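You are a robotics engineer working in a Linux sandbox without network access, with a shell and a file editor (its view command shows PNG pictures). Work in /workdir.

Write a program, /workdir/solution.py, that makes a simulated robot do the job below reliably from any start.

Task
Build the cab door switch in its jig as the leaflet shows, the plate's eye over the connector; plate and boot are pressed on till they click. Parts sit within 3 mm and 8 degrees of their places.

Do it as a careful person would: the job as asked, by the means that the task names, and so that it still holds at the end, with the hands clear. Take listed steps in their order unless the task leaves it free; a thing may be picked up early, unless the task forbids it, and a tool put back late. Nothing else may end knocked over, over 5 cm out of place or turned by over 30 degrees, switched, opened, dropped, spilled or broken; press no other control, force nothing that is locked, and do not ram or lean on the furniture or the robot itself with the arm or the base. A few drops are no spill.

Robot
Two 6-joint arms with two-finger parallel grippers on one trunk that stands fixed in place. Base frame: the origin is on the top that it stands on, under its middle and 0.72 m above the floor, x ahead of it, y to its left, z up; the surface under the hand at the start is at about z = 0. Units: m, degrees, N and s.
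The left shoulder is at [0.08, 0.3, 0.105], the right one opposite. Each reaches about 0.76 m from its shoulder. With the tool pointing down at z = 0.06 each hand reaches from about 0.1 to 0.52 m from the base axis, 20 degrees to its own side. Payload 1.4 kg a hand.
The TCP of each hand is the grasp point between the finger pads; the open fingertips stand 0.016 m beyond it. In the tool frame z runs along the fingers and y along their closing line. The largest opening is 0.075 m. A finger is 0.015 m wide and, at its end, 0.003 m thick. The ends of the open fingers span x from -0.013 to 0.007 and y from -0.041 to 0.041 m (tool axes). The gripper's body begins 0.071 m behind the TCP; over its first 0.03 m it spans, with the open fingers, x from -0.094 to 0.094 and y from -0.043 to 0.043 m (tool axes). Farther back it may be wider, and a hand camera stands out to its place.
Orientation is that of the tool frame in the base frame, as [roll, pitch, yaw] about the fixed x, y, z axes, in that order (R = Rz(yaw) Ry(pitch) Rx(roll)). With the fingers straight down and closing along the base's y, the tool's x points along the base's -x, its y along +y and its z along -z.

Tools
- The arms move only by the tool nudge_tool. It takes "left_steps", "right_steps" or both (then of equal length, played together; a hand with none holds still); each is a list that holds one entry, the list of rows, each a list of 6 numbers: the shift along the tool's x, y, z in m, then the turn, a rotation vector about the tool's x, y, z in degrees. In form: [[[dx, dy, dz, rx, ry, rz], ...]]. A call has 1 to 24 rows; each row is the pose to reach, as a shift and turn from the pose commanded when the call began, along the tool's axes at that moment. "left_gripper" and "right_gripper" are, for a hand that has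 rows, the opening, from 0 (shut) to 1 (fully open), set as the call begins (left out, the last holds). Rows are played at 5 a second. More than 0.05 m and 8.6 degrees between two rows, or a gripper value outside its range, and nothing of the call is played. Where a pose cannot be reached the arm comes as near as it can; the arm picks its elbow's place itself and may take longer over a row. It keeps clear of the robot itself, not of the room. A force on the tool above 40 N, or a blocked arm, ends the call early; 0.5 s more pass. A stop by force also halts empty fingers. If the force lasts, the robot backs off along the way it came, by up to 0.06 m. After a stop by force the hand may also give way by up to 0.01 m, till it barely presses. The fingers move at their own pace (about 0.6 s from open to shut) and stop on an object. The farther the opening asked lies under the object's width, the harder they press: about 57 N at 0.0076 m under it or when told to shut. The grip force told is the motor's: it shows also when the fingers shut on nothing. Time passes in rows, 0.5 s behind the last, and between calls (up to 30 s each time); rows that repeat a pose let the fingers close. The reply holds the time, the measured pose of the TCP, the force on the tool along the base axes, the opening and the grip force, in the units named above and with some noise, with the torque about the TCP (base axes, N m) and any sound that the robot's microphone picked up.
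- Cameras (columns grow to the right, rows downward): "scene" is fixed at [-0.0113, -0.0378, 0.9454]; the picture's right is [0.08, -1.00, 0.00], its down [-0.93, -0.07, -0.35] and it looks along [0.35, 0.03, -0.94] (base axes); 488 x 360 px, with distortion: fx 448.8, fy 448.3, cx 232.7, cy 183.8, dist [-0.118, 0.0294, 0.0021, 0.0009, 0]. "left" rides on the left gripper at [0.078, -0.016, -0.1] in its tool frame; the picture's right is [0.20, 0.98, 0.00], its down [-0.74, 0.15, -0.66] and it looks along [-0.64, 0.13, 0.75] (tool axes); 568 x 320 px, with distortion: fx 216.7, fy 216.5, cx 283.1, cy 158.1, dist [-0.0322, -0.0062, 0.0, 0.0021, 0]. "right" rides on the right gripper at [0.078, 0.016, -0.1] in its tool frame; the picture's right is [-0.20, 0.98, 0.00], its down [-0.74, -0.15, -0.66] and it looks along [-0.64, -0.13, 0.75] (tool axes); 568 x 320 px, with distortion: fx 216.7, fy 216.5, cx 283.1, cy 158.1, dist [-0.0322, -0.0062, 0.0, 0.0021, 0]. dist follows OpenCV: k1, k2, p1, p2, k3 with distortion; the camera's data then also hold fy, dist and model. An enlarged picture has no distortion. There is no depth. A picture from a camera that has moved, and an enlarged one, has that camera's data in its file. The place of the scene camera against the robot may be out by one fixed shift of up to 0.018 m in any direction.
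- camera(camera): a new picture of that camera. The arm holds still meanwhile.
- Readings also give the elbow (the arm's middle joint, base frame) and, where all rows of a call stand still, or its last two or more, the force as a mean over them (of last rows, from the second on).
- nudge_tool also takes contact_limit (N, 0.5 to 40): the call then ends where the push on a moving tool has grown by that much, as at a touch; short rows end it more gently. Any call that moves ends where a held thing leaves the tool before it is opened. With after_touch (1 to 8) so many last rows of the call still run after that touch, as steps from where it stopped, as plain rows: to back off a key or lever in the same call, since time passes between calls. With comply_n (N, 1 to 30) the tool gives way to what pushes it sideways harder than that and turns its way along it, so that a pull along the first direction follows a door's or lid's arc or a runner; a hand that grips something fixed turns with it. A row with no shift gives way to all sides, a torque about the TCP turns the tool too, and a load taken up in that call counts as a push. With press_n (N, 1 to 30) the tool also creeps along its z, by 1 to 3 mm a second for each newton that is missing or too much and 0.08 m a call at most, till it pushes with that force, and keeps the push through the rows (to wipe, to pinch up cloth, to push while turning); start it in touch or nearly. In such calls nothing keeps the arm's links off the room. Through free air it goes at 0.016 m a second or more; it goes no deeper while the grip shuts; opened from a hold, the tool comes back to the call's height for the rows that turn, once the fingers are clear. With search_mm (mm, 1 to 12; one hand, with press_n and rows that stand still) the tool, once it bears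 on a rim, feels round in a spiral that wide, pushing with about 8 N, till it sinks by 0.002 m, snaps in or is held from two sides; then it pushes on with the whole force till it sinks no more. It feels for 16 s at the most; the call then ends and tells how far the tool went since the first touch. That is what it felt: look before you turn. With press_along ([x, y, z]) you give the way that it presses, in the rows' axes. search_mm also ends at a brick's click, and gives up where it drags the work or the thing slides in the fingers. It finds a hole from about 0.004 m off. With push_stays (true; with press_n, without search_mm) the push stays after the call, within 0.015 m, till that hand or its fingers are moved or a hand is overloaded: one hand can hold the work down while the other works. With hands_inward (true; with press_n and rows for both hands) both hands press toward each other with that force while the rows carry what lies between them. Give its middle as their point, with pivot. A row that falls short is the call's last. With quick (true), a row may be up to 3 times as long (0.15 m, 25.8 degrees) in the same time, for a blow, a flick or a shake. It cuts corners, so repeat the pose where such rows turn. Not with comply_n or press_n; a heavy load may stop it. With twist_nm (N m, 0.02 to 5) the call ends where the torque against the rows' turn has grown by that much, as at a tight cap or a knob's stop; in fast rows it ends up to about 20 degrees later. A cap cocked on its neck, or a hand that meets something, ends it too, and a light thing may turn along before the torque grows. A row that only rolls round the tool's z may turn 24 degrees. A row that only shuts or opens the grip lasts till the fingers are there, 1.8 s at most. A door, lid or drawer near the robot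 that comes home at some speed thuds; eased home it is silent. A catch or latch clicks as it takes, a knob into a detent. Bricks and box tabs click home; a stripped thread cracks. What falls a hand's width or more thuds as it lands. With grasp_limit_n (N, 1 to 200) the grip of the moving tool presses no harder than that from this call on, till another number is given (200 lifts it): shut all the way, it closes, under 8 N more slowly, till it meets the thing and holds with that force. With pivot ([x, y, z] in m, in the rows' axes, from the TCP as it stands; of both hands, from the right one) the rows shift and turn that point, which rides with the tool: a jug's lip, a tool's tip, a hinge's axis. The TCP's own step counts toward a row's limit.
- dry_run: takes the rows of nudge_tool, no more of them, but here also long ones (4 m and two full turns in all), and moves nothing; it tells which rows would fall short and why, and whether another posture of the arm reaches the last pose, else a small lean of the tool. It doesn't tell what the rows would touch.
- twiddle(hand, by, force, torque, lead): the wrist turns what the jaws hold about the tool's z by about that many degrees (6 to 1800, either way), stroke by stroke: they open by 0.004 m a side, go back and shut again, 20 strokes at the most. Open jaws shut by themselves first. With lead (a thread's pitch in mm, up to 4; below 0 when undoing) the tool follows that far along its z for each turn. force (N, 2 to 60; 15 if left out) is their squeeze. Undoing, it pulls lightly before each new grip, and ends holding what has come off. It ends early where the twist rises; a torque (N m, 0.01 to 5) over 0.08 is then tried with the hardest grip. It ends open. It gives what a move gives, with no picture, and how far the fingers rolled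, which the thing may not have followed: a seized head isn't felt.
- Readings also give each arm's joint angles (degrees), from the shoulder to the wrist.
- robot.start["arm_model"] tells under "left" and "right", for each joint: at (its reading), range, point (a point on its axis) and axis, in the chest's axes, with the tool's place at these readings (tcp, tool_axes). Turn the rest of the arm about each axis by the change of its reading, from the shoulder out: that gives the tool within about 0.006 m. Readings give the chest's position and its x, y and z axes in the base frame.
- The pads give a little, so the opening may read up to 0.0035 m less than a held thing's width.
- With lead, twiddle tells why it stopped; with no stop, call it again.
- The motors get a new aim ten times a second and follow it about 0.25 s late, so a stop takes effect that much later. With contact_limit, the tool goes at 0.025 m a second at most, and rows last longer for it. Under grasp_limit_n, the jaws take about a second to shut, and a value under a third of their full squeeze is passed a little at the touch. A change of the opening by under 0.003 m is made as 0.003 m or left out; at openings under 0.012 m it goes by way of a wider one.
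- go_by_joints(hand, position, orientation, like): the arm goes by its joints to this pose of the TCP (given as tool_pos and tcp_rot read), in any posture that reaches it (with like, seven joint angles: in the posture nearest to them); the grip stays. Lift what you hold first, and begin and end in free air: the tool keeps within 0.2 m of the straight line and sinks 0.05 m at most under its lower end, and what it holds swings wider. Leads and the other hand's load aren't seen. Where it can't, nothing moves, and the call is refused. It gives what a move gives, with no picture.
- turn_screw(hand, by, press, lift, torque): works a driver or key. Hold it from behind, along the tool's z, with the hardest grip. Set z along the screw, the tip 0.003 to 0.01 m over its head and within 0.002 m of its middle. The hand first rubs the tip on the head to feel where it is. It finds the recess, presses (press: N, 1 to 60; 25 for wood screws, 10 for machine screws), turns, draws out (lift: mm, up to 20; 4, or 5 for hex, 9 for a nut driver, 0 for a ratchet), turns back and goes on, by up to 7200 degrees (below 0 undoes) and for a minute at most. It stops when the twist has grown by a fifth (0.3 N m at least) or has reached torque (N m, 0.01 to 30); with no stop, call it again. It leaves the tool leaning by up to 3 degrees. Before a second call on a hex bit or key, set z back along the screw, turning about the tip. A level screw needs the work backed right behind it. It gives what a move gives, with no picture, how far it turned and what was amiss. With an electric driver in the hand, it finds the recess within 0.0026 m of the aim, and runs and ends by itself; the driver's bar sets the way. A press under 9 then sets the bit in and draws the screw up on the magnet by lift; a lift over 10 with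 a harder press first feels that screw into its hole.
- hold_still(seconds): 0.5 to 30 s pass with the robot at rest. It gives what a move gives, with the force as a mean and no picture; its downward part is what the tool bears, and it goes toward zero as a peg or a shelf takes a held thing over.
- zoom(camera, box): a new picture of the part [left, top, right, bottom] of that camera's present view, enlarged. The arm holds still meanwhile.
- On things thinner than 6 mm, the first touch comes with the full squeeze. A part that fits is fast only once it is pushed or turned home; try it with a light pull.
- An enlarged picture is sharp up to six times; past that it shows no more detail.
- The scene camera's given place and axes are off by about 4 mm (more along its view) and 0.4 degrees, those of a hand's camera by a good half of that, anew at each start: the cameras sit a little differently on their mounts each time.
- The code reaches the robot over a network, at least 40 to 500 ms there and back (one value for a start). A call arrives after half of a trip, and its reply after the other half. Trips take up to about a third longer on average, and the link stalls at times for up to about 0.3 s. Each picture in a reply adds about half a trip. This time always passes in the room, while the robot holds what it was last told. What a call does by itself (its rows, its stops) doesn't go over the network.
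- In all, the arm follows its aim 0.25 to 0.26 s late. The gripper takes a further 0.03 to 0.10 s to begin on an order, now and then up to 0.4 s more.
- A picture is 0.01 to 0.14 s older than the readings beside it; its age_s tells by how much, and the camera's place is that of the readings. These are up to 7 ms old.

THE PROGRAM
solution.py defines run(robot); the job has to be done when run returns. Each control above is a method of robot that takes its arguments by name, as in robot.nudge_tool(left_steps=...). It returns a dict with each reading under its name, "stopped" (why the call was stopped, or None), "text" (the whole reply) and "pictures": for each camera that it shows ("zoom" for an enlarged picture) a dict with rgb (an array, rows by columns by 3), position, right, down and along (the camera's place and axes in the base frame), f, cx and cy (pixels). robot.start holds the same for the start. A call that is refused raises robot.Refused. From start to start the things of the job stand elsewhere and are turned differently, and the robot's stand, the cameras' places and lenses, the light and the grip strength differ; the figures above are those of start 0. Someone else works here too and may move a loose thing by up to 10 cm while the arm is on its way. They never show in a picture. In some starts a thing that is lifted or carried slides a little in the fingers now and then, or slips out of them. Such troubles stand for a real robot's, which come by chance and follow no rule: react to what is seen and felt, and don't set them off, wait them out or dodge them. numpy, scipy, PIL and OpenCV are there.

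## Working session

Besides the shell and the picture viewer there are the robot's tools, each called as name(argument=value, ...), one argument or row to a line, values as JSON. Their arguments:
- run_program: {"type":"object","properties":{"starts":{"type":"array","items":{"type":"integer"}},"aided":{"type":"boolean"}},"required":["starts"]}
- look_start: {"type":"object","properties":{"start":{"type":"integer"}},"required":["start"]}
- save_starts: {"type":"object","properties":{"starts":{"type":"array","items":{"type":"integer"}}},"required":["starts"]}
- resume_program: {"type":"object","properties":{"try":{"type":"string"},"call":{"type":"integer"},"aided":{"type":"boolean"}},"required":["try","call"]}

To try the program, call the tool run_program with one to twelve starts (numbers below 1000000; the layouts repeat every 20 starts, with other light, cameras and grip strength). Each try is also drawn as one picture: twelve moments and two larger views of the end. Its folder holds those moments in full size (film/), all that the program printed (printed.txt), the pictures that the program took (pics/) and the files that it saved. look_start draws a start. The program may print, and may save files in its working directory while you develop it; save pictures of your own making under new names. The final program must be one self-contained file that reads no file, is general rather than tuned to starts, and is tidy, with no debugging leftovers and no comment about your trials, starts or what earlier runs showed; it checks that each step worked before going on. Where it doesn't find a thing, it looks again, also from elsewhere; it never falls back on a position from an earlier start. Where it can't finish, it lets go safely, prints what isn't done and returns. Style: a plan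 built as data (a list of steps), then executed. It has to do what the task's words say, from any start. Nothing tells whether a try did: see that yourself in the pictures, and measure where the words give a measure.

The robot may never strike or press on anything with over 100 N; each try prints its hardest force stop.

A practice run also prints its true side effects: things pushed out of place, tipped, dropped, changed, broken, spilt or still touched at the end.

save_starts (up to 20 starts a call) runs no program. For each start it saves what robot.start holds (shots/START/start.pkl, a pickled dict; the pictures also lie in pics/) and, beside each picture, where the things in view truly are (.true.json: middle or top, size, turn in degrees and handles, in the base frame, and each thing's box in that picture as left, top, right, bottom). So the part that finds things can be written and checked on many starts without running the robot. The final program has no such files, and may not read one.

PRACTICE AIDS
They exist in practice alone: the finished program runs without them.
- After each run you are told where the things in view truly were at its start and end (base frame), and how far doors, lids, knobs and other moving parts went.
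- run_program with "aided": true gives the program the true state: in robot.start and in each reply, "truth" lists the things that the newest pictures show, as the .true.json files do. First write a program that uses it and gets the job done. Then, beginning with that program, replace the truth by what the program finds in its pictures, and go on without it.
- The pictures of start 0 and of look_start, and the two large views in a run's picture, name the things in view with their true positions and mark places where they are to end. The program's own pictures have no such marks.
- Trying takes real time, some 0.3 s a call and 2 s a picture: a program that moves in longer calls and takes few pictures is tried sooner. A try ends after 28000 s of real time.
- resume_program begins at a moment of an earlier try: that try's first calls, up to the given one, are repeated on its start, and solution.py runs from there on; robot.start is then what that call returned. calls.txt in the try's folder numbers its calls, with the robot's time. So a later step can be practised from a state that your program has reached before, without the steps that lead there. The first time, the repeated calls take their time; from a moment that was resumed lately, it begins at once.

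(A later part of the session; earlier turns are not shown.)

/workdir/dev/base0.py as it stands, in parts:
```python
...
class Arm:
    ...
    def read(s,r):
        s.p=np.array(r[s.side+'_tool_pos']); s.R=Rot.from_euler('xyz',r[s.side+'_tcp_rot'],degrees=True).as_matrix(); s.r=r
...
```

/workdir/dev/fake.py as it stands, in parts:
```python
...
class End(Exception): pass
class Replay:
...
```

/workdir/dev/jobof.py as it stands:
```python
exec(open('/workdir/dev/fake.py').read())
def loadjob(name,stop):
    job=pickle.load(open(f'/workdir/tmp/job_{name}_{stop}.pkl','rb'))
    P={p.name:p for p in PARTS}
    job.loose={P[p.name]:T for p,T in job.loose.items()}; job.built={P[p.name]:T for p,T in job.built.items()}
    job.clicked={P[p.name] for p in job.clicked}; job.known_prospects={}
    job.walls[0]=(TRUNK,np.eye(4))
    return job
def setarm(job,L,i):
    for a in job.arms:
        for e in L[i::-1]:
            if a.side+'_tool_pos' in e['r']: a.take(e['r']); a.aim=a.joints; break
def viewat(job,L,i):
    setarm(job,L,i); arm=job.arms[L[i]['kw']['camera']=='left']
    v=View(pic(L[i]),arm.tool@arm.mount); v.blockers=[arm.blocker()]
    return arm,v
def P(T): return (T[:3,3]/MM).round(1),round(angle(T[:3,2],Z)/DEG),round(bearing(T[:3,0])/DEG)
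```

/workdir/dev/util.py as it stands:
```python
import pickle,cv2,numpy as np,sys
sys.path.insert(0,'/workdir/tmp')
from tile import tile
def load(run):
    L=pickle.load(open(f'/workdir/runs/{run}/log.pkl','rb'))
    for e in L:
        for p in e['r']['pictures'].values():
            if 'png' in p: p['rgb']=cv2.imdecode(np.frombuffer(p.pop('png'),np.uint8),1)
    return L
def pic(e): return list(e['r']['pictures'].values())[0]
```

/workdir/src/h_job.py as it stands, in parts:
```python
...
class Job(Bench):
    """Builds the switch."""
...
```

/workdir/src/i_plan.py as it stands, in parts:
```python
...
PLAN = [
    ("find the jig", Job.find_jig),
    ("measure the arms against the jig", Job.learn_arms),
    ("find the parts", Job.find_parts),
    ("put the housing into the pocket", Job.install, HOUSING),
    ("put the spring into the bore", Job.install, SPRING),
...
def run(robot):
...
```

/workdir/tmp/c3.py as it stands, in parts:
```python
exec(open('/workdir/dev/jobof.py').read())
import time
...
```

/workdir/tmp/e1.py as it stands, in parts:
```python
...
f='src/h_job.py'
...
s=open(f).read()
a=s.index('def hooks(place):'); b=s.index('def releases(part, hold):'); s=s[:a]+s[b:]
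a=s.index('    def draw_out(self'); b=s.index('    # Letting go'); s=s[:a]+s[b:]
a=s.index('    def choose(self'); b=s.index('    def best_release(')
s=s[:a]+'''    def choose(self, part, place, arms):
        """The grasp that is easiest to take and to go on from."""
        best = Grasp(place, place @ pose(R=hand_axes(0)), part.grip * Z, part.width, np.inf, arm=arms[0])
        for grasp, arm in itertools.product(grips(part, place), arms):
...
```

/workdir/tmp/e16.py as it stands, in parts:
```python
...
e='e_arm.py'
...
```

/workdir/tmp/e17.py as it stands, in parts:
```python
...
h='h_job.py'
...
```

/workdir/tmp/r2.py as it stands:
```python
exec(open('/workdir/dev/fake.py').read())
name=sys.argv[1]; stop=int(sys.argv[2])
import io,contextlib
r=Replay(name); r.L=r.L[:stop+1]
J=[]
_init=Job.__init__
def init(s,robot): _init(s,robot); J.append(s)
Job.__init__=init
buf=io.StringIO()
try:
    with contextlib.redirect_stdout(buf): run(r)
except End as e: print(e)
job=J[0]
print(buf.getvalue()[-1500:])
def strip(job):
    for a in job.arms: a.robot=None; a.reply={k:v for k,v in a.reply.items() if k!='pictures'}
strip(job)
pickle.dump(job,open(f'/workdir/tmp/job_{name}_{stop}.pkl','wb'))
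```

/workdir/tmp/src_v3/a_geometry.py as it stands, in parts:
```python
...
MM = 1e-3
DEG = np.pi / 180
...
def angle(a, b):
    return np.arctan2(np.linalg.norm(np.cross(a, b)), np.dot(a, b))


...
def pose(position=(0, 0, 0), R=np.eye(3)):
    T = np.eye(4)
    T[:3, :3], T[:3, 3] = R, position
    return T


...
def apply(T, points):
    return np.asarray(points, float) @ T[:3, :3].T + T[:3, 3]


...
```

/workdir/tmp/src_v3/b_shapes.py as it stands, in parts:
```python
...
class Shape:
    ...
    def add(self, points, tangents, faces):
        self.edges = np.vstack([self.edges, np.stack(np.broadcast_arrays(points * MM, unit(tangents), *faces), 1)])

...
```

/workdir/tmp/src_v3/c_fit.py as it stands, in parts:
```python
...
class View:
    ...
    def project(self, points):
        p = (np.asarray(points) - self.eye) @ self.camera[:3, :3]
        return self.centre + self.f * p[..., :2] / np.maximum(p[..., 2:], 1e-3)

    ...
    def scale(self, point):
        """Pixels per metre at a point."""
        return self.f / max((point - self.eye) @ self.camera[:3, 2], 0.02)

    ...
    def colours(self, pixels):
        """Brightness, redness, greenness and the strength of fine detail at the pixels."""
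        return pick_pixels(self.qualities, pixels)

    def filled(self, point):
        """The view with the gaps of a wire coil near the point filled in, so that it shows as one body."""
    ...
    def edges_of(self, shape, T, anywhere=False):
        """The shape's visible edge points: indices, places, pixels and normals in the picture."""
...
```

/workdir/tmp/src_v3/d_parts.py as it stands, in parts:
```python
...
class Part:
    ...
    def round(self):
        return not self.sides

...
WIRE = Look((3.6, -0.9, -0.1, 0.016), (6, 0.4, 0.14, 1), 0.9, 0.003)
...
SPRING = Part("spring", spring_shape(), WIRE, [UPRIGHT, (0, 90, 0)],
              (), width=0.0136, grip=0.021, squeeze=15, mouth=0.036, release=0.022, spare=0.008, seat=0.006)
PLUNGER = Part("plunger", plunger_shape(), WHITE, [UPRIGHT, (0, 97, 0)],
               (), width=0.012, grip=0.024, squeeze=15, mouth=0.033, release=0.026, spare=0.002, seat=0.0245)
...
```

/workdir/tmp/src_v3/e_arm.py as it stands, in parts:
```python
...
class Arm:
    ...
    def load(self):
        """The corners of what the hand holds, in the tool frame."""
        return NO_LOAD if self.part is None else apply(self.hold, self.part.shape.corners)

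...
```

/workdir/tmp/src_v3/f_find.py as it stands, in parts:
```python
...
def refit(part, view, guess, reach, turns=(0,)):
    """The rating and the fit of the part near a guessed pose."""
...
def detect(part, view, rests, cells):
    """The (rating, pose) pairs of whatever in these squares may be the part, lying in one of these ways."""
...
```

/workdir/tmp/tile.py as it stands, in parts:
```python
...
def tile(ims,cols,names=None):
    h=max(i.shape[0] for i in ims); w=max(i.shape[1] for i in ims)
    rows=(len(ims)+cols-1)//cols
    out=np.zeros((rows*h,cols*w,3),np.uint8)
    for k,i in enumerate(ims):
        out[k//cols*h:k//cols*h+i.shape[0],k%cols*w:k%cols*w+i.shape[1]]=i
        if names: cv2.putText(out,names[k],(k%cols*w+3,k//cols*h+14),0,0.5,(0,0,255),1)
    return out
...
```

View /workdir/runs/029_start209/film.png

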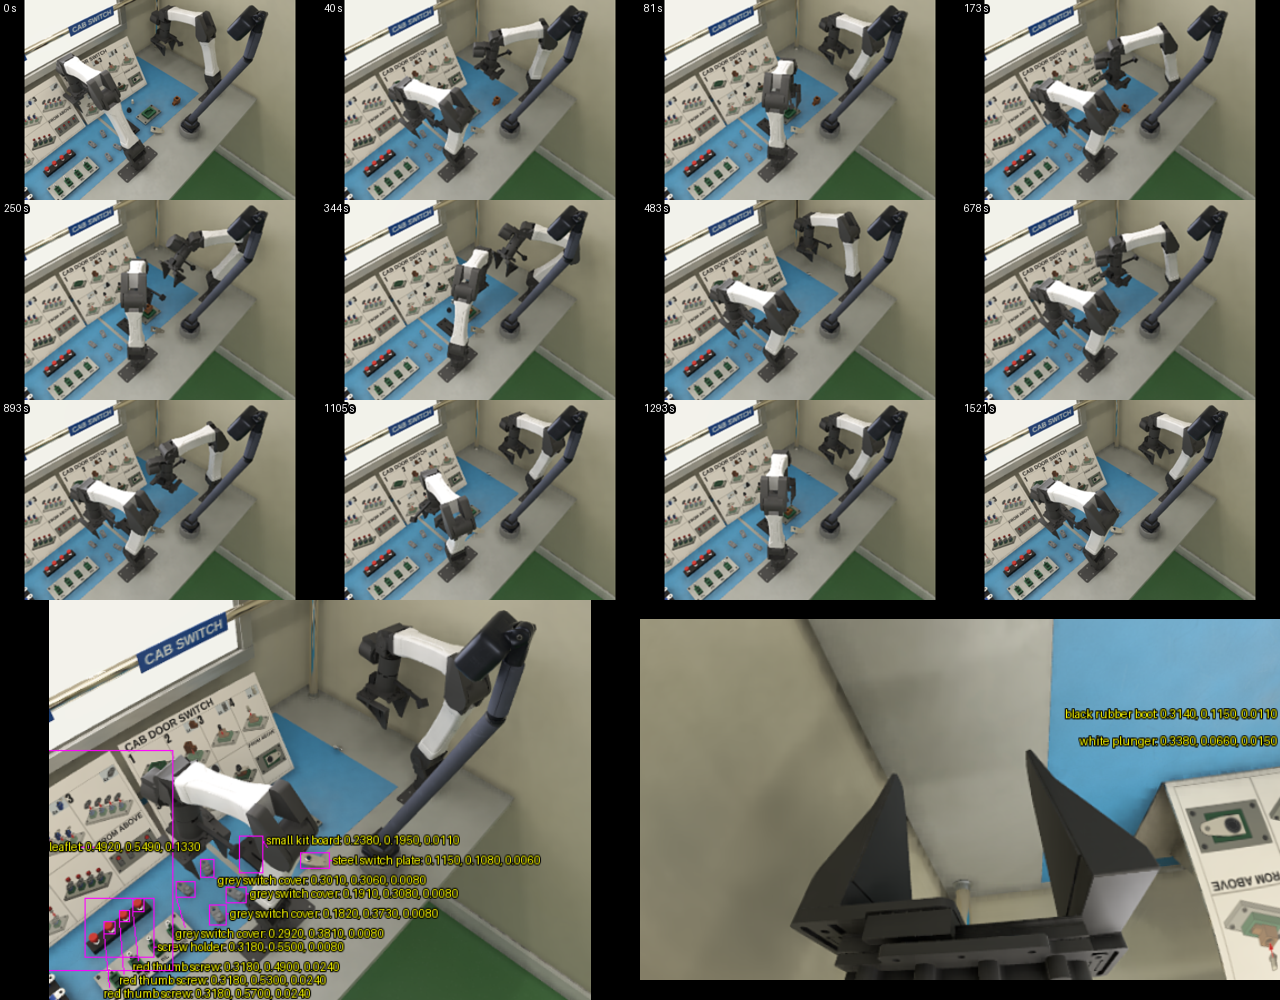

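```bash
cd /workdir && cat > tmp/pi.py <<'E'
exec(open('/workdir/dev/fake.py').read())
# pi.py RUN i j k ... : pictures by call number
L=load(sys.argv[1]); idx=list(map(int,sys.argv[2:]))
cv2.imwrite('/workdir/tmp/a.png',tile([pic(L[i])['rgb'][:,:,::-1] for i in idx],3,[f"{i} {L[i]['kw']['camera']}" for i in idx]))
E
python - <<'E'
import pickle
L=pickle.load(open('/workdir/runs/029_start209/log.pkl','rb'))
print([(i,e['kw']['camera'][0],round(e['kw']['box'][2]-e['kw']['box'][0])) for i,e in enumerate(L) if e['tag']=='zoom' and 175<i<290])
E
cat src/f_find.py
```

```text
[(179, 'l', 217), (180, 'r', 122), (183, 'l', 232), (184, 'r', 117), (187, 'l', 239), (188, 'r', 117), (190, 'l', 226), (191, 'r', 116), (193, 'l', 229), (194, 'r', 115), (196, 'l', 232), (197, 'r', 119), (199, 'l', 227), (200, 'r', 116), (213, 'l', 231), (216, 'l', 146), (220, 'l', 108), (222, 'l', 112), (224, 'l', 114), (226, 'l', 118), (228, 'l', 122), (241, 'r', 95), (242, 'l', 222), (251, 'r', 95), (252, 'l', 223), (258, 'l', 284), (259, 'l', 284), (262, 'l', 284), (263, 'l', 284), (266, 'l', 284), (267, 'l', 284), (274, 'r', 284), (275, 'r', 284), (278, 'r', 284), (279, 'r', 284), (282, 'r', 284), (283, 'r', 284), (287, 'r', 240)]


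# ---------------------------------------------------------------- finding things in pictures

CELL = 0.05
LIKELY, SURE = 0.42, 0.62


def on_bench(places):
    return (np.abs(places[..., :2] - [0.29, 0]) < [0.27, 0.42]).all(axis=-1)


def patches(view, look, shortest, longest):
    """The poses of the oblong patches of a colour, each facing both ways."""
    pixels = np.mgrid[:view.size[1]:3, :view.size[0]:3][::-1].transpose(1, 2, 0)
    places = view.on_level(pixels.reshape(-1, 2), 0.015)
    mask = look.holds(view.colours(pixels)) & view.open_to(places).reshape(pixels.shape[:2])
    labels = cv2.connectedComponents(mask.astype(np.uint8))[1].ravel()
    found = []
    for label in np.flatnonzero(np.bincount(labels)[1:] > 35) + 1:
        corners = cv2.boxPoints(cv2.minAreaRect((places[labels == label, :2] / MM).astype(np.float32))) * MM
        short, long = sorted((corners[1] - corners[0], corners[2] - corners[1]), key=np.linalg.norm)
        middle = np.r_[corners.mean(axis=0), 0]
        if shortest < np.linalg.norm(long) < longest and np.linalg.norm(short) > 0.018 and on_bench(middle):
            found += [pose(middle, turn(bearing(way * long) * Z)) for way in (1, -1)]
    return found


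def fit_fixture(shape, view, guess, reach):
    """A large thing's pose in a view whose camera may be off by some centimetres and degrees."""
    spread = np.array([10, 10, 10, 4, 4, 10]) * STEP
    starts = scan(shape, [view], [guess @ pose(R=turn(a * DEG * Z)) for a in range(-9, 10, 3)], slides(reach))
    fits = [fit_shape(shape, [view], T, spread, (6, 4, 3, 2, 1.2, 0.7)) for _, T in starts]
    return max(fits + [Fit(guess)], key=lambda fit: fit.score * min(fit.seen, 200))


def find_fixture(shape, views, look, shortest, longest):
    """The pose of a large thing that stands level on the bench, or None."""
    fits = [fit_fixture(shape, view, T, 0.03) for view in views for T in patches(view, look, shortest, longest)]
    best = max(fits + [Fit(np.eye(4))], key=lambda fit: fit.score * min(fit.seen, 300))
    if best.score > 0.55 and best.seen > 120:
        return pose(best.pose[:3, 3] * [1, 1, 0], turn(bearing(best.pose[:3, 0]) * Z))
    return None


def find_leaflets(views, jig):
    """The leaflets that stand behind the work, found by where they cut off the blue mat."""
    grid = np.stack(np.meshgrid(np.arange(0.25, 0.6, 0.002), np.arange(-0.44, 0.6, 0.01), 0.0), -1).reshape(-1, 3)
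    grid = grid[JIG.gap_to(apply(inv(jig), grid)) > 0.025]
    feet, seen = np.zeros((0, 3)), np.zeros((0, 3))
    for view in views:
        places = grid[view.open_to(grid - 0.004 * X) & view.open_to(grid + 0.02 * X)]
        if len(places):
            tones = view.colours(view.project(places[:, None] + np.outer([-4, 4, 9, 14, 20], X) * MM))
            blue = tones[:, :, 1] < -0.3
            feet = np.vstack([feet, places[blue[:, 0] & ~blue[:, 1:].any(axis=1) & (tones[:, 1:, 0].max(axis=1) > 4.7)]])
            seen = np.vstack([seen, np.c_[places[:, :2], blue[:, 0]]])
    leaflets = []
    while len(feet):
        lines = [(x, slope) for x in np.arange(0.25, 0.6, 0.004) for slope in np.arange(-0.2, 0.21, 0.04)]
        near = [feet[np.abs(feet[:, 0] - x - slope * feet[:, 1]) < 0.008] for x, slope in lines]
        foot = max(near, key=lambda points: len(np.unique(points[:, 1])) + len(points) / 100)
        ys = np.unique(foot[:, 1])
        ys = max(np.split(ys, np.flatnonzero(np.diff(ys) > 0.045) + 1), key=len)
        if len(ys) < 9:
            break
        foot = foot[(foot[:, 1] >= ys[0]) & (foot[:, 1] <= ys[-1])]
        slope, x = np.polyfit(foot[:, 1], foot[:, 0], 1)
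        y = (ys[0] + ys[-1]) / 2
        mat_behind = seen[(np.abs(seen[:, 0] - x - slope * seen[:, 1] - 0.05) < 0.03) & (np.abs(seen[:, 1] - y) < 0.4 * np.ptp(ys)), 2]
        print('  leaflet',round(x+slope*y,3),round(y,3),round(np.ptp(ys),2),len(mat_behind),round(mat_behind.mean(),2))
        real = mat_behind.sum() <= 0.15 * len(mat_behind)
        if real:
            leaflets.append((leaflet_shape(np.ptp(ys) / MM + 40), pose([x + slope * y, y, 0], turn(-slope * Z))))
        feet = feet[(np.abs(feet[:, 1] - y) > np.ptp(ys) / 2 + 0.005) | (not real) & (np.abs(feet[:, 0] - x - slope * feet[:, 1]) > 0.012)]
    return leaflets


def rating(part, view, fit):
    """How well a fit shows the part: by its edges, its colour and how much of it is in sight."""
    inner = apply(fit.pose, part.shape.inner)
    colours = view.colours(view.project(inner[view.open_to(inner)]))
    if len(colours) < 10:
        return 0.0
    colour = part.look.holds(colours).mean() / part.look.share
    value = fit.score * np.minimum([0.4 + 0.9 * fit.marks, len(colours) / len(inner) + 0.25, colour ** 2], 1).prod()
    if part.look is BROWN:
        around = apply(fit.pose, part.shape.middle) * [1, 1, 0] + slides(0.045)[::7]
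        around = around[view.open_to(around)]
        brown = around[view.colours(view.project(around))[:, 1] > 0.8 * np.median(colours[:, 1])]
        back = inv(fit.pose)
        value *= (1 + part.shape.hides(apply(back, view.eye), apply(back, brown), 1.5 * MM).sum()) / (1 + len(brown))
    return value


def shows_spring(view, housing):
    """Whether the coil shows down the bore of the housing at this pose, and nowhere over its top."""
    def wiry(points):
        points = apply(housing, points)
        points = points[view.inside(view.project(points))]
        return WIRE.holds(view.colours(view.project(points))).mean() if len(points) > 40 else np.nan
    grid, eye = slides(0.013), apply(inv(housing), view.eye)
    radii = np.linalg.norm(grid, axis=1)
    coil, top = grid[radii < 0.0065] + 0.03 * Z, grid[np.abs(radii - 0.0115) < 0.001] + 0.0358 * Z
    mouth = coil + (eye - coil) * 0.0058 / (eye[2] - 0.03)
    print('    spring',wiry(coil[np.linalg.norm(mouth[:, :2], axis=1) < 0.008]),wiry(top))
    return wiry(coil[np.linalg.norm(mouth[:, :2], axis=1) < 0.008]) > 0.35 and wiry(top) < 0.12


def refit(part, view, guess, reach, turns=(0,)):
    """The rating and the fit of the part near a guessed pose."""
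    seen, middle = part.seen_in(view, guess[:3, 3]), pose(apply(guess, part.shape.middle))
    poses = [middle @ pose(R=turn(a * DEG * Z)) @ inv(middle) @ guess for a in turns]
    tilt = 10 if part is PLATE else 4
    fits = [fit_shape(part.shape, [seen], T, np.array([5, 5, 5, tilt, tilt, 8]) * STEP, (3, 2, 1.2, 0.7, 0.5))
            for _, T in scan(part.shape, [seen], poses, slides(reach), 2)]
    return max([(rating(part, view, fit), fit) for fit in fits] + [(0.0, Fit(guess))], key=first)


def busy_cells(part, view):
    """The middles of the squares of bench in which the view shows corners or curves near the part's colour."""
    pixels = np.argwhere(view.corners[4:-4:2, 4:-4:2] > part.look.contrast)[:20000, ::-1] * 2 + 4
    if len(pixels) == 0:
        return []
    places = view.on_level(pixels[part.look.holds(view.colours(pixels))], 0.012)
    places = places[view.open_to(places) & on_bench(places)]
    cells, counts = np.unique(np.round(places[:, :2] / CELL), axis=0, return_counts=True)
    return np.c_[cells * CELL, 0 * counts][counts >= 5]


def detect(part, view, rests, cells):
    """The (rating, pose) pairs of whatever in these squares may be the part, lying in one of these ways."""
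    shifts, found = slides(0.6 * CELL), []
    for rest in rests:
        poses, hits = part.resting([rest]), []
        for cell in cells:
            hits += scan(part.shape, [part.seen_in(view, cell)], [shifted(T, cell) for T in poses], shifts, 4)
        for _, T in distinct(part, hits, 4):
            value, fit = refit(part, view, T, 0.002)
            found.append((value, fit.pose))
    return found


def alike(part, A, B, distance=0.012, degrees=25):
    """Whether two poses show the part lying the same way at the same place."""
    ways = angle(A[:3, 2], B[:3, 2]) if part.round else np.linalg.norm(difference(A, B)[3:])
    ways = min(ways, np.pi - ways) if part is SPRING else ways
    return ways < degrees * DEG and np.linalg.norm((apply(A, part.shape.middle) - apply(B, part.shape.middle))[:2]) < distance


def distinct(part, rated, count):
    """The best of the (rating, pose, ...) items whose poses differ from one another."""
    kept = []
    for item in sorted(rated, key=lambda item: -item[0]):
        if len(kept) < count and not any(alike(part, item[1], other[1]) for other in kept):
            kept.append(item)
    return kept


def cross_check(part, views, rated):
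    """Rates the likeliest poses anew by all the views that show their places."""
    poses = [T for value, T in distinct(part, rated, 7) if value > 0.3]
    totals, weights = np.zeros(len(poses)), np.full(len(poses), 0.15)
    for view in views:
        for k, T in enumerate(poses):
            share = view.open_to(apply(T, part.shape.inner)).mean()
            if share > 0.7:
                totals[k] += share * refit(part, view, T, 0.012, (-4, 0, 4))[0]
                weights[k] += share
    return list(zip(totals / weights, poses))


@dataclass
class Belief:
    """A pose and its covariance, sharpened look by look while the hand moves about."""
    pose: np.ndarray
    covariance: np.ndarray
    camera: np.ndarray

    def add(self, fit, view):
        shift, swing = np.linalg.norm(difference(view.camera, self.camera).reshape(2, 3), axis=1)
        drift = np.repeat([0.5 * MM + 0.01 * shift + 3 * MM * swing, 0.2 * DEG + 0.02 * swing], 3)
        before = self.covariance + np.diag(drift ** 2)
        ray = np.r_[unit(fit.pose[:3, 3] - view.eye), 0, 0, 0]
        noise = np.linalg.inv(fit.information + np.eye(6)) + np.diag((0.3 * STEP) ** 2) + np.outer(ray, ray) * (3 * MM) ** 2
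        gain = before @ np.linalg.inv(before + noise)
        self.pose = moved(self.pose, gain @ difference(fit.pose, self.pose))
        self.covariance, self.camera = before - gain @ before, view.camera
```

```bash
cd /workdir && cat src/c_fit.py; python - <<'E'
import pickle
L=pickle.load(open('/workdir/runs/029_start209/log.pkl','rb'))
print([(i,e['kw']['camera'][0],round(e['kw']['box'][2]-e['kw']['box'][0])) for i,e in enumerate(L) if e['tag']=='zoom' and 286<i<296])
E
python tmp/pi.py 029_start209 183 184 188 279 287 290
```

```text
# ---------------------------------------------------------------- pictures and edge fitting

BORDER = 80


def pick_pixels(image, pixels):
    if np.size(pixels) == 0:
        return np.zeros((0, image.shape[2]))
    flat = np.asarray(pixels, np.float32).reshape(len(pixels), -1, 2)
    values = cv2.remap(image, flat, None, cv2.INTER_LINEAR, borderMode=cv2.BORDER_REPLICATE)
    return values.reshape(np.shape(pixels)[:-1] + image.shape[2:])


class View:
    """A picture with its camera's pose (x right, y down, z along the view)."""

    def __init__(self, picture, camera):
        self.picture = picture
        self.rgb = np.ascontiguousarray(picture["rgb"][:, :, :3])
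        self.f, self.centre = picture["f"], np.array([picture["cx"], picture["cy"]])
        self.size = np.array(self.rgb.shape[1::-1])
        self.camera = camera
        self.blockers = []
        self.tone = np.log(self.rgb.astype(np.float32) + 20)
        self.blurs, self.maps, self.fills = {}, {}, {}

    @property
    def eye(self):
        return self.camera[:3, 3]

    def project(self, points):
        p = (np.asarray(points) - self.eye) @ self.camera[:3, :3]
        return self.centre + self.f * p[..., :2] / np.maximum(p[..., 2:], 1e-3)

    def rays(self, pixels):
        p = (np.atleast_2d(pixels) - self.centre) / self.f
        return unit(np.c_[p, np.ones(len(p))] @ self.camera[:3, :3].T)

    def on_level(self, pixels, z):
        """Where the pixels' rays meet the level plane at height z."""
        rays = self.rays(pixels)
        return self.eye + rays * (z - self.eye[2]) / np.minimum(rays[:, 2:], -1e-3)

    def inside(self, pixels, margin=3):
        return np.all((pixels > margin) & (pixels < self.size - 1 - margin), axis=-1)

    def open_to(self, points, anywhere=False):
        """Which points are in the picture (or anywhere) with nothing known in front of them."""
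        seen = self.inside(self.project(points)) | anywhere
        for shape, T, grow in self.blockers:
            back = inv(T)
            seen[seen] = ~shape.hides(apply(back, self.eye), apply(back, points[seen]), grow)
        return seen

    def scale(self, point):
        """Pixels per metre at a point."""
        return self.f / max((point - self.eye) @ self.camera[:3, 2], 0.02)

    def blurred(self, blur):
        if blur not in self.blurs:
            self.blurs[blur] = cv2.GaussianBlur(self.tone, (0, 0), blur)
        return self.blurs[blur]

    def sample(self, pixels, blur):
        return pick_pixels(self.blurred(blur), pixels)

    @cached_property
    def qualities(self):
        r, g, b = cv2.split(self.blurred(0.6))
        detail = cv2.GaussianBlur(np.abs(r - cv2.GaussianBlur(self.tone[:, :, 0], (0, 0), 1.4)), (0, 0), 1.5)
        return np.dstack([g, r - b, g - (r + b) / 2, detail])

    @cached_property
    def corners(self):
        return sum(cv2.cornerMinEigenVal(channel, 7) for channel in cv2.split(self.blurred(1)))

    def colours(self, pixels):
        """Brightness, redness, greenness and the strength of fine detail at the pixels."""
        return pick_pixels(self.qualities, pixels)

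    def filled(self, point):
        """The view with the gaps of a wire coil near the point filled in, so that it shows as one body."""
        size = 2 * int(1.7 * MM * self.scale(point) + 1) + 1
        if size not in self.fills:
            disc = cv2.getStructuringElement(cv2.MORPH_ELLIPSE, (size, size))
            tone = cv2.GaussianBlur(self.tone[:, :, 0], (0, 0), 0.6)
            closed, opened = (cv2.morphologyEx(tone, way, disc) for way in (cv2.MORPH_CLOSE, cv2.MORPH_OPEN))
            wiry = cv2.morphologyEx(np.minimum(closed - opened, 0.4), cv2.MORPH_CLOSE, disc)
            self.fills[size] = np.dstack([0.6 * closed, 1.5 * wiry, 0 * wiry]), {}, {}
        view = copy.copy(self)
        view.tone, view.blurs, view.maps = self.fills[size]
        return view

    def edge_maps(self, scale):
        """How clear (in per cent) an edge of each of eight directions is near each pixel, at about a pixel a mm."""
        shrink = 1 / max(1, round(scale * MM / 0.65) / 2)
        if shrink not in self.maps:
            tone = cv2.resize(self.tone, None, fx=shrink, fy=shrink, interpolation=cv2.INTER_AREA)
            tone = cv2.GaussianBlur(tone, (0, 0), 0.7)
            gx, gy = (cv2.Sobel(tone, -1, dx, 1 - dx, scale=0.25) for dx in (1, 0))
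            a, b = (gx * gx - gy * gy).sum(axis=2), 2 * (gx * gy).sum(axis=2)
            size = np.hypot(a, b) ** 0.5
            strength = np.clip((size - 0.025) / 0.12, 0, 1) * (size / (cv2.dilate(size, np.ones((3, 3))) + 1e-6))
            maps = [cv2.dilate(strength * ((1 + np.cos(np.arctan2(b, a) - k * np.pi / 4)) / 2) ** 4, np.ones((3, 3)))
                    for k in range(8)]
            maps = (100 * np.array(maps) - 50 * np.roll(maps, 4, axis=0)).astype(np.int8)
            self.maps[shrink] = np.pad(maps, ((0, 0), (BORDER, BORDER), (BORDER, BORDER)))
        return shrink, self.maps[shrink]

    def edges_of(self, shape, T, anywhere=False):
        """The shape's visible edge points: indices, places, pixels and normals in the picture."""
        eye = apply(inv(T), self.eye)
        points, tangents, seen = shape.outline(eye)
        seen[seen] = ~shape.hides(eye, points[seen])
        index = np.flatnonzero(seen)
        index = index[self.open_to(apply(T, points[index]), anywhere)]
        places = apply(T, points[index])
        pixels = self.project(places)
        along = unit(self.project(places + 1e-4 * tangents[index] @ T[:3, :3].T) - pixels)
        return index, places, pixels, along[:, ::-1] * [1, -1]

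    def steps(self, pixels, normals, reach, keep=4):
        """Offsets and strengths of the clearest steps in tone along each normal."""
        blur = 0.8 if reach < 10 else 1.5
        offsets = np.arange(-np.ceil(reach) - 2, np.ceil(reach) + 3)
        along = normals[:, ::-1] * [1, -1]
        line = pixels[:, None] + offsets[:, None] * normals[:, None]
        lanes = [self.sample(line + k * blur * along[:, None], blur) for k in (-2, 0, 2)]
        tones = sum(lanes) / 3
        across = np.linalg.norm(tones[:, 2:] - tones[:, :-2], axis=2) * blur
        sideways = np.linalg.norm(lanes[2] - lanes[0], axis=2)[:, 1:-1] / 2
        before, mid, after = across[:, :-2], across[:, 1:-1], across[:, 2:]
        peak = (mid > before) & (mid >= after) & (mid > 1.5 * sideways[:, 1:-1]) & (mid > 0.035)
        where = offsets[2:-2] + 0.5 * (before - after) / np.minimum(before - 2 * mid + after, -1e-9)
        strength = np.where(peak, mid, 0)
        best = np.argsort(-strength, axis=1)[:, :keep]
        return np.take_along_axis(where, best, 1), np.take_along_axis(strength, best, 1)


@dataclass
class Fit:
    pose: np.ndarray
    score: float = 0.0
    seen: int = 0
    information: np.ndarray = field(default_factory=lambda: np.zeros((6, 6)))
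    marks: float = 1.0


def match(where, strength, offset, width):
    """For each edge point the likeliest step near its present offset, and a weight for it."""
    likely = np.minimum(strength / 0.25, 1) ** 0.7 * np.exp(-0.5 * ((where - offset[:, None]) / width) ** 2)
    best = likely.argmax(axis=1)[:, None]
    return np.take_along_axis(where, best, 1)[:, 0], np.take_along_axis(likely, best, 1)[:, 0]


def fit_shape(shape, views, guess, spread, reaches=(4, 2, 1, 0.6), prior=None):
    """Fits a shape's edges to the views.

    spread says how far each of the six coordinates may stray from the prior (the guess if none
    is given), or is a 6 x 6 information matrix. reaches are the search widths in mm, round by
    round. The score is the share of edge points that found a step in the picture.
    """
    prior = guess if prior is None else prior
    hold = spread if np.ndim(spread) == 2 else np.diag(1 / np.square(spread))
    T, result = guess, Fit(guess)
    for reach in reaches:
        parts, marks = [], []
        for view in views:
            index, places, pixels, normals = view.edges_of(shape, T)
            if len(places) < 8:
                continue
            marks += list(index < shape.marks)
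            scale = view.scale(T[:3, 3])
            p = (places - view.eye) @ view.camera[:3, :3]
            depth = -(normals * p[:, :2]).sum(axis=1) / p[:, 2]
            push = view.f / p[:, 2:] * np.c_[normals, depth] @ view.camera[:3, :3].T
            width = max(reach * MM * scale, 2.0)
            parts.append((np.c_[push, np.cross(places - T[:3, 3], push)], width, scale,
                          *view.steps(pixels, normals, width)))
        if not parts:
            return Fit(guess)
        step, off = np.zeros(6), difference(T, prior)
        for narrow in (0.6, 0.45, 0.35):
            information, pull = np.zeros((6, 6)), np.zeros(6)
            for J, width, scale, where, strength in parts:
                target, weight = match(where, strength, J @ step, narrow * width)
                weight = weight / (3 * max(narrow * width, 0.2 * MM * scale)) ** 2
                information += J.T @ (J * weight[:, None])
                pull += J.T @ (weight * target)
            step = np.linalg.solve(information + hold, pull - hold @ off)
        T = moved(T, step)
        hits = np.concatenate([
            ((np.abs(where - (J @ step)[:, None]) < max(0.3 * MM * scale, 0.9)) & (strength > 0.05)).any(axis=1)
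            for J, width, scale, where, strength in parts])
        result = Fit(T, float(hits.mean()), len(hits), information, (hits[marks].sum() + 2) / (sum(marks) + 2))
    return result


def slides(reach, axes=(X, Y)):
    """A grid of shifts along two axes."""
    steps = np.linspace(-reach, reach, 2 * int(reach / (0.8 * MM)) + 1)
    return np.stack(np.meshgrid(steps, steps), -1).reshape(-1, 2) @ np.array(axes)


def scan(shape, views, poses, shifts, keep=3):
    """Slides the shape's outline over the views from each pose; gives the best (score, pose) pairs."""
    found, moves = [], {}
    for T in poses:
        middle, totals, count = apply(T, shape.middle), np.zeros(len(shifts)), 0
        for view in views:
            _, _, pixels, normals = view.edges_of(shape, T, anywhere=True)
            if len(pixels) < 12:
                continue
            shrink, maps = view.edge_maps(view.scale(middle))
            key = (id(view), *middle.round(3))
            if key not in moves:
                move = (view.project(middle + shifts) - view.project(middle)) * shrink
                moves[key] = np.clip(np.round(move), 1 - BORDER, BORDER - 1).astype(int).T
            across, down = moves[key]
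            size = (np.ptp(down) + 1, np.ptp(across) + 1)
            windows = np.lib.stride_tricks.sliding_window_view(maps, size, axis=(1, 2))
            bins = np.round(np.arctan2(normals[:, 1], normals[:, 0]) / (np.pi / 8)).astype(int) % 8
            u, v = (np.round((pixels + 0.5) * shrink - 0.5).astype(int) + BORDER + [across.min(), down.min()]).T
            near = (u >= 0) & (u < windows.shape[2]) & (v >= 0) & (v < windows.shape[1])
            total = windows[bins[near], v[near], u[near]].sum(axis=0, dtype=np.int32)
            total = cv2.GaussianBlur(total.astype(np.float32) / 100, (0, 0), 0.8)
            totals += total[down - down.min(), across - across.min()]
            count += len(pixels)
        if count:
            found.append((totals.max() / count, shifted(T, shifts[totals.argmax()])))
    return sorted(found, key=lambda item: -item[0])[:keep]
[(287, 'r', 240), (290, 'r', 155), (295, 'r', 284)]
```

View /workdir/tmp/a.png

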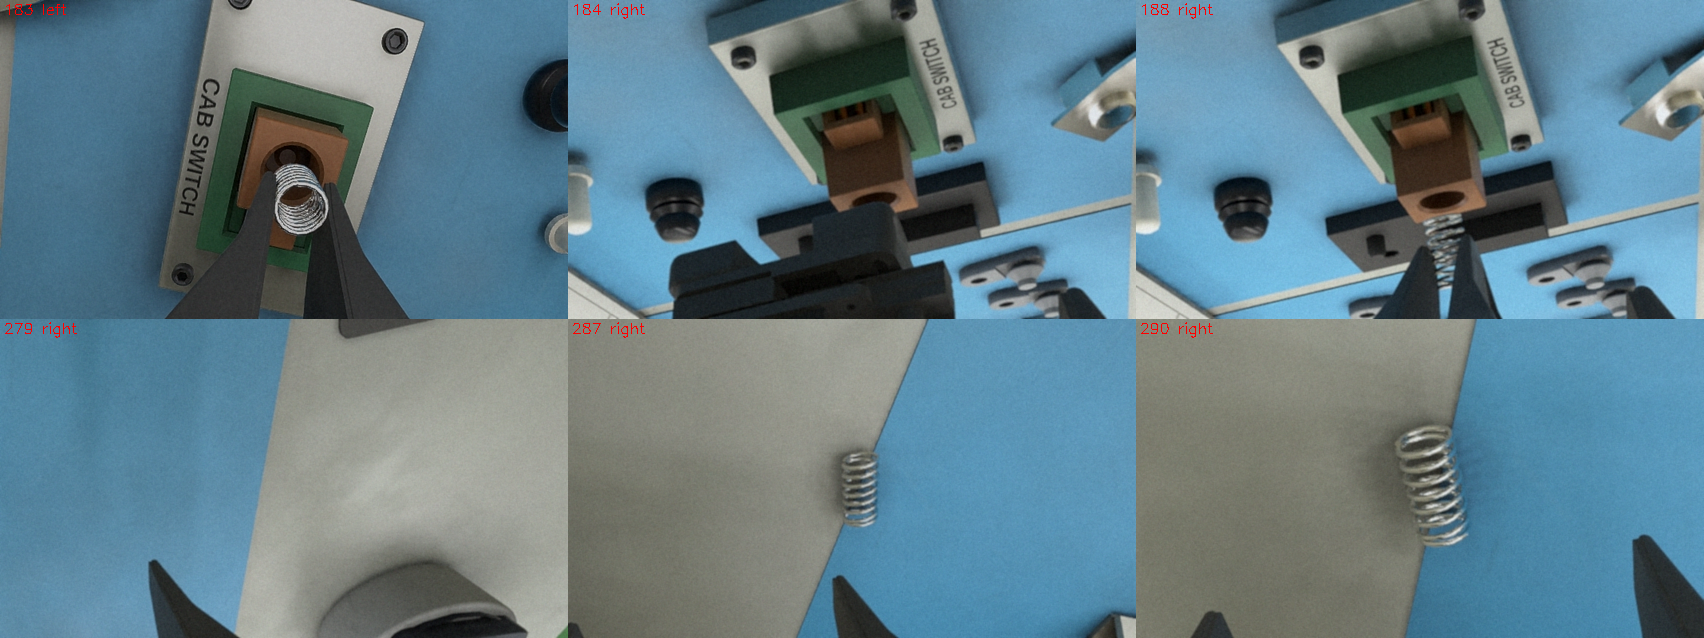

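```bash
cd /workdir && export OMP_NUM_THREADS=1 OPENBLAS_NUM_THREADS=1 && cat dev/fake.py | head -60; timeout 550 python tmp/r2.py 029_start209 286 | tail -3
```

```text
# kinematics-only stand-in and replay of recorded tries
exec(open('/workdir/dev/lib.py').read())
class End(Exception): pass
class Replay:
    class Refused(Exception): pass
    def __init__(s,run,verbose=False):
        s.L=load(run); s.start=s.L[0]['r']; s.i=0; s.verbose=verbose
    def __getattr__(s,name):
        def call(**kw):
            s.i+=1
            if s.i>=len(s.L): raise End('end of log')
            e=s.L[s.i]
            if e['tag']!=name or (name=='zoom' and kw['camera']!=e['kw']['camera']): raise End(f'diverged at {s.i}: {name} vs {e["tag"]}')
            return e['r']
        return call
NAMES={'housing':'brown switch housing','spring':'coil spring','plunger':'white plunger','plate':'steel switch plate','boot':'black rubber boot'}
def true_things(L):
    D={}
    for e in L:
        for t in e['r'].get('truth',[]): D.setdefault(t['name'],t)
    return D
def mosaic(views,sc=1500):
    xs=np.arange(0.56,0.0,-1/sc); ys=np.arange(0.4,-0.4,-1/sc); P=np.stack(np.broadcast_arrays(xs[:,None],ys[None],0.0),-1)
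    out=np.zeros(P.shape,np.float32); best=np.zeros(P.shape[:2])
    for v in views:
        px=v.project(P); ok=v.open_to(P.reshape(-1,3)).reshape(P.shape[:2])
        w=ok*(-unit(P-v.eye)[...,2]); im=cv2.remap(v.rgb,px.astype(np.float32),None,cv2.INTER_LINEAR)
        out[w>best]=im[w>best]; best=np.maximum(best,w)
    return out[:,:,::-1].astype(np.uint8).copy(),lambda p:(int((0.4-p[1])*sc),int((0.56-p[0])*sc))
def refresh(b):
    for arm,q,v in b.views:
        T=arm.tool_at(q); v.camera=T@arm.mount; v.blockers=[(v.blockers[0][0],T,v.blockers[0][2])]
    return [v for _,_,v in b.views]
# overlays: record the best fit per (shape, views) while replaying
FITS=[]; KEEP=[]
_fit_shape=fit_shape
def fit_shape(shape,views,*a,**k):
    f=_fit_shape(shape,views,*a,**k)
    for v in views if KEEP else []:
        old=[e for e in FITS if e['rgb'] is v.rgb and e['shape'] is shape]
        if old and old[0]['fit'].score>=f.score: continue
        e=dict(rgb=v.rgb,shape=shape,fit=f,px=v.edges_of(shape,f.pose)[2],)
        if old: old[0].update(e)
        else: FITS.append(e)
    return f
def overlays(r,ids,sc=1.0,cols=3,gamma=0.8,out='/workdir/tmp/a.png'):
    ims=[];names=[]
    for i in ids:
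        if not r.L[i]['r']['pictures']: continue
        rgb=pic(r.L[i])['rgb']; im=cv2.resize((255*(rgb[:,:,::-1]/255.)**gamma).astype(np.uint8),None,fx=sc,fy=sc,interpolation=cv2.INTER_CUBIC); nm=str(i)
        for k,e in enumerate([e for e in FITS if np.shares_memory(e['rgb'],rgb)]):
            nm+=f" {e['fit'].score:.2f}"
            for p in e['px']: cv2.circle(im,tuple(int(round(c*16)) for c in (p+0.5)*sc-0.5),8,[(0,0,255),(255,0,255),(0,255,255),(0,255,0)][k%4],-1,cv2.LINE_AA,4)
        ims.append(im); names.append(nm)
    cv2.imwrite(out,tile(ims,cols,names))
def pics(r): return [i for i,e in enumerate(r.L) if i and e['r']['pictures']]
def replay(name,fn=None,quiet=True):
    import io,contextlib
    r=Replay(name); FITS.clear(); KEEP.append(1); buf=io.StringIO()
    try:
  candidates spring [(0.43, [332.0, -261.0, 6.0], 90)]
  candidates spring [(0.45, [332.0, -261.0, 6.0], 90), (0.34, [318.0, 120.0, 0.0], 1)]
```

```bash
cd /workdir && export OMP_NUM_THREADS=1 OPENBLAS_NUM_THREADS=1 && cat > tmp/s1.py <<'E'
exec(open('/workdir/dev/jobof.py').read())
job=loadjob('029_start209',286); L=load('029_start209')
ims=[]
for i in (287,290):
    arm,v=viewat(job,L,i)
    hits=detect(SPRING,v,[(0,90,0)],[np.array([0.335,-0.255,0])])
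    for val,T in sorted(hits,key=lambda h:-h[0])[:2]:
        val,fit=refit(SPRING,v,T,0.002)
        inner=apply(fit.pose,SPRING.shape.inner); c=v.colours(v.project(inner))
        print(i,round(val,2),round(fit.score,2),P(fit.pose),((c>=WIRE.low)&(c<=WIRE.high)).mean(0).round(2),np.percentile(c[:,3],[10,50,90]).round(3),v.scale(T[:3,3])*MM)
    val,T=max(hits,key=first); f=v.filled(T[:3,3])
    im=np.clip((f.tone-[2.4,0,0])*[200,400,0],0,255).astype(np.uint8).copy()
    for p in v.edges_of(SPRING.shape,T)[2]: cv2.circle(im,tuple(int(c) for c in p),1,(0,0,255),-1)
    ims.append(im)
cv2.imwrite('/workdir/tmp/a.png',tile(ims,2,['a','b']))
E
python tmp/s1.py
```

```text
287 0.45 0.45 (array([ 330.1, -257.4,    9.4]), 90, 33) [1. 1. 1. 1.] [0.042 0.082 0.106] 2.7151780613986003
290 0.43 0.43 (array([ 332.5, -252.1,    4.6]), 90, -159) [1. 1. 1. 1.] [0.033 0.063 0.107] 4.434211793056803
```

View /workdir/tmp/a.png

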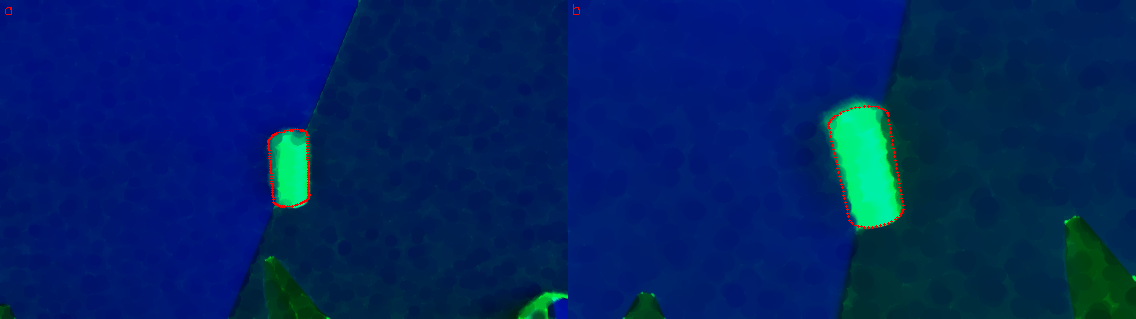

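```bash
cd /workdir && export OMP_NUM_THREADS=1 OPENBLAS_NUM_THREADS=1 && cat dev/lib.py | head -40; cat > tmp/s2.py <<'E'
exec(open('/workdir/dev/fake.py').read())
import io,contextlib
name=sys.argv[1]; r=Replay(name); r.L=r.L[:int(sys.argv[2])]
rows=[]; _rating=rating
truth={}; cur=None
for i,e in enumerate(r.L):
    for t in e['r'].get('truth',[]):
        if t['name']=='coil spring': cur=t
    truth[i]=cur
firstt=next(t for t in truth.values() if t)
def rating(part,view,fit):
    v=_rating(part,view,fit)
    if part is SPRING and v>0.2:
        t=truth[min(r.i,len(r.L)-1)] or firstt
        mid=apply(fit.pose,part.shape.middle); f=view.filled(fit.pose[:3,3]); sc=view.scale(mid)*MM
        c=view.project(mid); n=int(24*sc); x0,y0=np.maximum((c-n).astype(int),0)
        px=view.edges_of(part.shape,fit.pose,True)[2]
        allp=view.project(apply(fit.pose,part.shape.corners))
        rows.append(dict(v=v,score=fit.score,d=np.linalg.norm((mid-t['centre'])[:2]),tilt=angle(fit.pose[:3,2],Z)/DEG,ttilt=t['tilt'],sc=sc,i=r.i,name=name,z=mid[2],
            rgb=view.rgb[y0:y0+2*n,x0:x0+2*n].copy(),wiry=f.tone[y0:y0+2*n,x0:x0+2*n,1].astype(np.float16),corners=allp-[x0,y0],ends=view.project(apply(fit.pose,[[0,0,0],[0,0,0.025]]))-[x0,y0]))
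    return v
_inst=Job.install
def install(s,part):
    if part is PLUNGER: raise End('done')
    return _inst(s,part)
PLAN[:]=[(s[0],install,*s[2:]) if s[1] is _inst else s for s in PLAN]
try:
    with contextlib.redirect_stdout(io.StringIO()): run(r)
except End as e: print(name,e,len(rows))
pickle.dump(rows,open(f'/workdir/tmp/spr_{name}.pkl','wb'))
E
(for s in 209 200 202 204 208 247; do python tmp/s2.py 029_start$s 380; done > tmp/o1.txt 2>&1 &) ; for s in 206 201 203 205 210; do timeout 300 python tmp/s2.py 029_start$s 380; done; cat tmp/o1.txt
```

```text
import glob,sys
sys.path.insert(0,'/workdir/dev')
from util import *
for f in sorted(glob.glob('/workdir/src/[a-y]_*.py')):
    exec(compile(open(f).read(),f,'exec'))
def campose(p):
    R=np.c_[p['right'],p['down'],p['along']]
    u,_,v=np.linalg.svd(R)
    return pose(p['position'],u@v)
def toolpose(r,side):
    return pose(r[side+'_tool_pos'],Rotation.from_euler('xyz',r[side+'_tcp_rot'],degrees=True).as_matrix())
def draw(view,items,sc=1,crop=None):
    im=cv2.resize(view.rgb[:,:,::-1],None,fx=sc,fy=sc,interpolation=cv2.INTER_CUBIC)
    for k,(shape,T) in enumerate(items):
        _,_,px,n=view.edges_of(shape,T)
        for p in px: cv2.circle(im,tuple(int(round(c*16)) for c in (p+0.5)*sc-0.5),10,[(0,0,255),(255,0,255),(0,255,255),(0,255,0),(255,255,0),(0,128,255)][k%6],-1,cv2.LINE_AA,4)
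    return im
def straight(p):
    p=dict(p)
    if 'dist' in p:
        K=np.array([[p['f'],0,p['cx']],[0,p.get('fy',p['f']),p['cy']],[0,0,1]]); K2=K.copy(); K2[1,1]=p['f']
        p['rgb']=cv2.undistort(np.ascontiguousarray(p['rgb']),K,np.array(p['dist'],float),None,K2)
    return p
def truth(s):
    import json
    D={}
    for f in glob.glob(f'/workdir/shots/{s}/pics/*.true.json'):
        j=json.load(open(f))
        if isinstance(j,dict): j=[v for v in j.values() if isinstance(v,list)][0] if any(isinstance(v,list) for v in j.values()) else []
        for t in j:
            if isinstance(t,dict): D.setdefault(t['name'],t)
    return D
np.set_printoptions(suppress=True,linewidth=200)
029_start206 done 259
029_start201 done 146
029_start203 done 204
029_start205 done 234
029_start210 done 176
029_start209 end of log 624
029_start200 done 175
029_start202 done 166
```

```bash
cd /workdir && sleep 100; cat tmp/o1.txt; export OMP_NUM_THREADS=1 OPENBLAS_NUM_THREADS=1 && cat > tmp/s3.py <<'E'
import pickle,glob,numpy as np,cv2
R=[r for f in sorted(glob.glob('/workdir/tmp/spr_029*.pkl')) for r in pickle.load(open(f,'rb'))]
def feats(r):
    w=r['wiry'].astype(np.float32); 
    if w.size==0: return 0,0
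    m=np.zeros(w.shape,np.uint8); cv2.fillConvexPoly(m,cv2.convexHull(r['corners'].astype(np.int32)),1)
    d=cv2.distanceTransform(1-m,cv2.DIST_L2,3)/r['sc']; di=cv2.distanceTransform(m,cv2.DIST_L2,3)/r['sc']
    ins=w[di>1.0]; out=w[(d>1.2)&(d<4)]
    if len(ins)<5 or len(out)<5: return 0,0
    return np.percentile(ins,25),np.percentile(out,75)
for r in R:
    r['in'],r['out']=feats(r)
    r['true']=r['d']<0.02 and abs((r['tilt']%180>45 and r['tilt']<135)-(45<r['ttilt']<135))==0 and r['z']<0.035
    r['false']=r['d']>0.04 and r['z']<0.06
for lab,S in (('true up',[r for r in R if r['true'] and r['ttilt']<30]),('true lying',[r for r in R if r['true'] and r['ttilt']>60]),('false',[r for r in R if r['false']])):
    print(lab,len(S))
    for k,f in (('v',lambda r:r['v']),('in',lambda r:r['in']),('out',lambda r:r['out']),('diff',lambda r:r['in']-r['out'])):
        print('  ',k,np.percentile([f(r) for r in S],[1,10,25,50,75,90,99,100]).round(2))
F=sorted([r for r in R if r['false']],key=lambda r:-(r['v']+r['in']-r['out']))
ims=[]
seen=set()
for r in F:
    key=(r['name'],round(r['d']*100))
    if key in seen: continue
    seen.add(key)
    im=cv2.resize(r['rgb'][:,:,::-1],(140,140)); cv2.putText(im,f"{r['v']:.2f} {r['in']-r['out']:.2f}",(2,12),0,0.45,(0,0,255),1); ims.append(im)
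    if len(ims)==20: break
cv2.imwrite('/workdir/tmp/a.png',np.vstack([np.hstack(ims[:10]),np.hstack(ims[10:20])]))
E
python tmp/s3.py
```

```text
029_start209 end of log 624
029_start200 done 175
029_start202 done 166
029_start204 done 185
029_start208 done 200Traceback (most recent call last):
  File "/workdir/tmp/s3.py", line 13, in <module>
    r['true']=r['d']<0.02 and abs((r['tilt']%180>45 and r['tilt']<135)-(45<r['ttilt']<135))==0 and r['z']<0.035
                                  ~~~~~~~~~~~~~~~~~~~~~~~~~~~~~~~~~~~~^^~~~~~~~~~~~~~~~~~~
TypeError: numpy boolean subtract, the `-` operator, is not supported, use the bitwise_xor, the `^` operator, or the logical_xor function instead.
```

View /workdir/tmp/a.png

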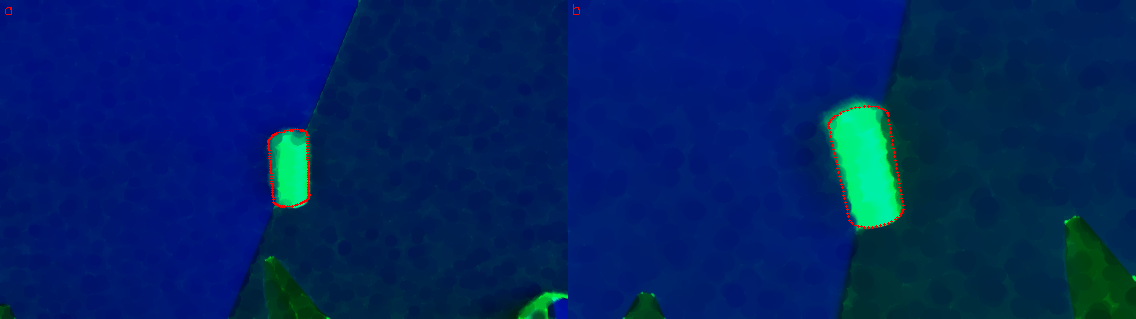

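```bash
cd /workdir && sed -i "s/abs((r\['tilt'\]%180>45 and r\['tilt'\]<135)-(45<r\['ttilt'\]<135))==0/bool(45<r['tilt']<135)==bool(45<r['ttilt']<135)/" tmp/s3.py && python tmp/s3.py
```

```text
true up 344
   v [0.38 0.73 0.77 0.89 0.95 0.99 1.   1.  ]
   in [0.14 0.3  0.41 0.6  0.6  0.6  0.6  0.6 ]
   out [0.06 0.07 0.09 0.11 0.13 0.15 0.2  0.22]
   diff [0.04 0.2  0.32 0.47 0.49 0.52 0.54 0.54]
true lying 156
   v [0.37 0.42 0.48 0.55 0.66 0.73 0.87 0.89]
   in [0.07 0.21 0.35 0.6  0.6  0.6  0.6  0.6 ]
   out [0.06 0.08 0.09 0.11 0.15 0.23 0.27 0.31]
   diff [-0.06  0.12  0.23  0.38  0.48  0.49  0.5   0.51]
false 1406
   v [0.2  0.23 0.28 0.36 0.47 0.62 0.7  0.79]
   in [0.01 0.03 0.04 0.13 0.29 0.43 0.6  0.6 ]
   out [0.03 0.08 0.11 0.17 0.23 0.33 0.52 0.6 ]
   diff [-0.31 -0.17 -0.12 -0.02  0.08  0.18  0.47  0.52]
```

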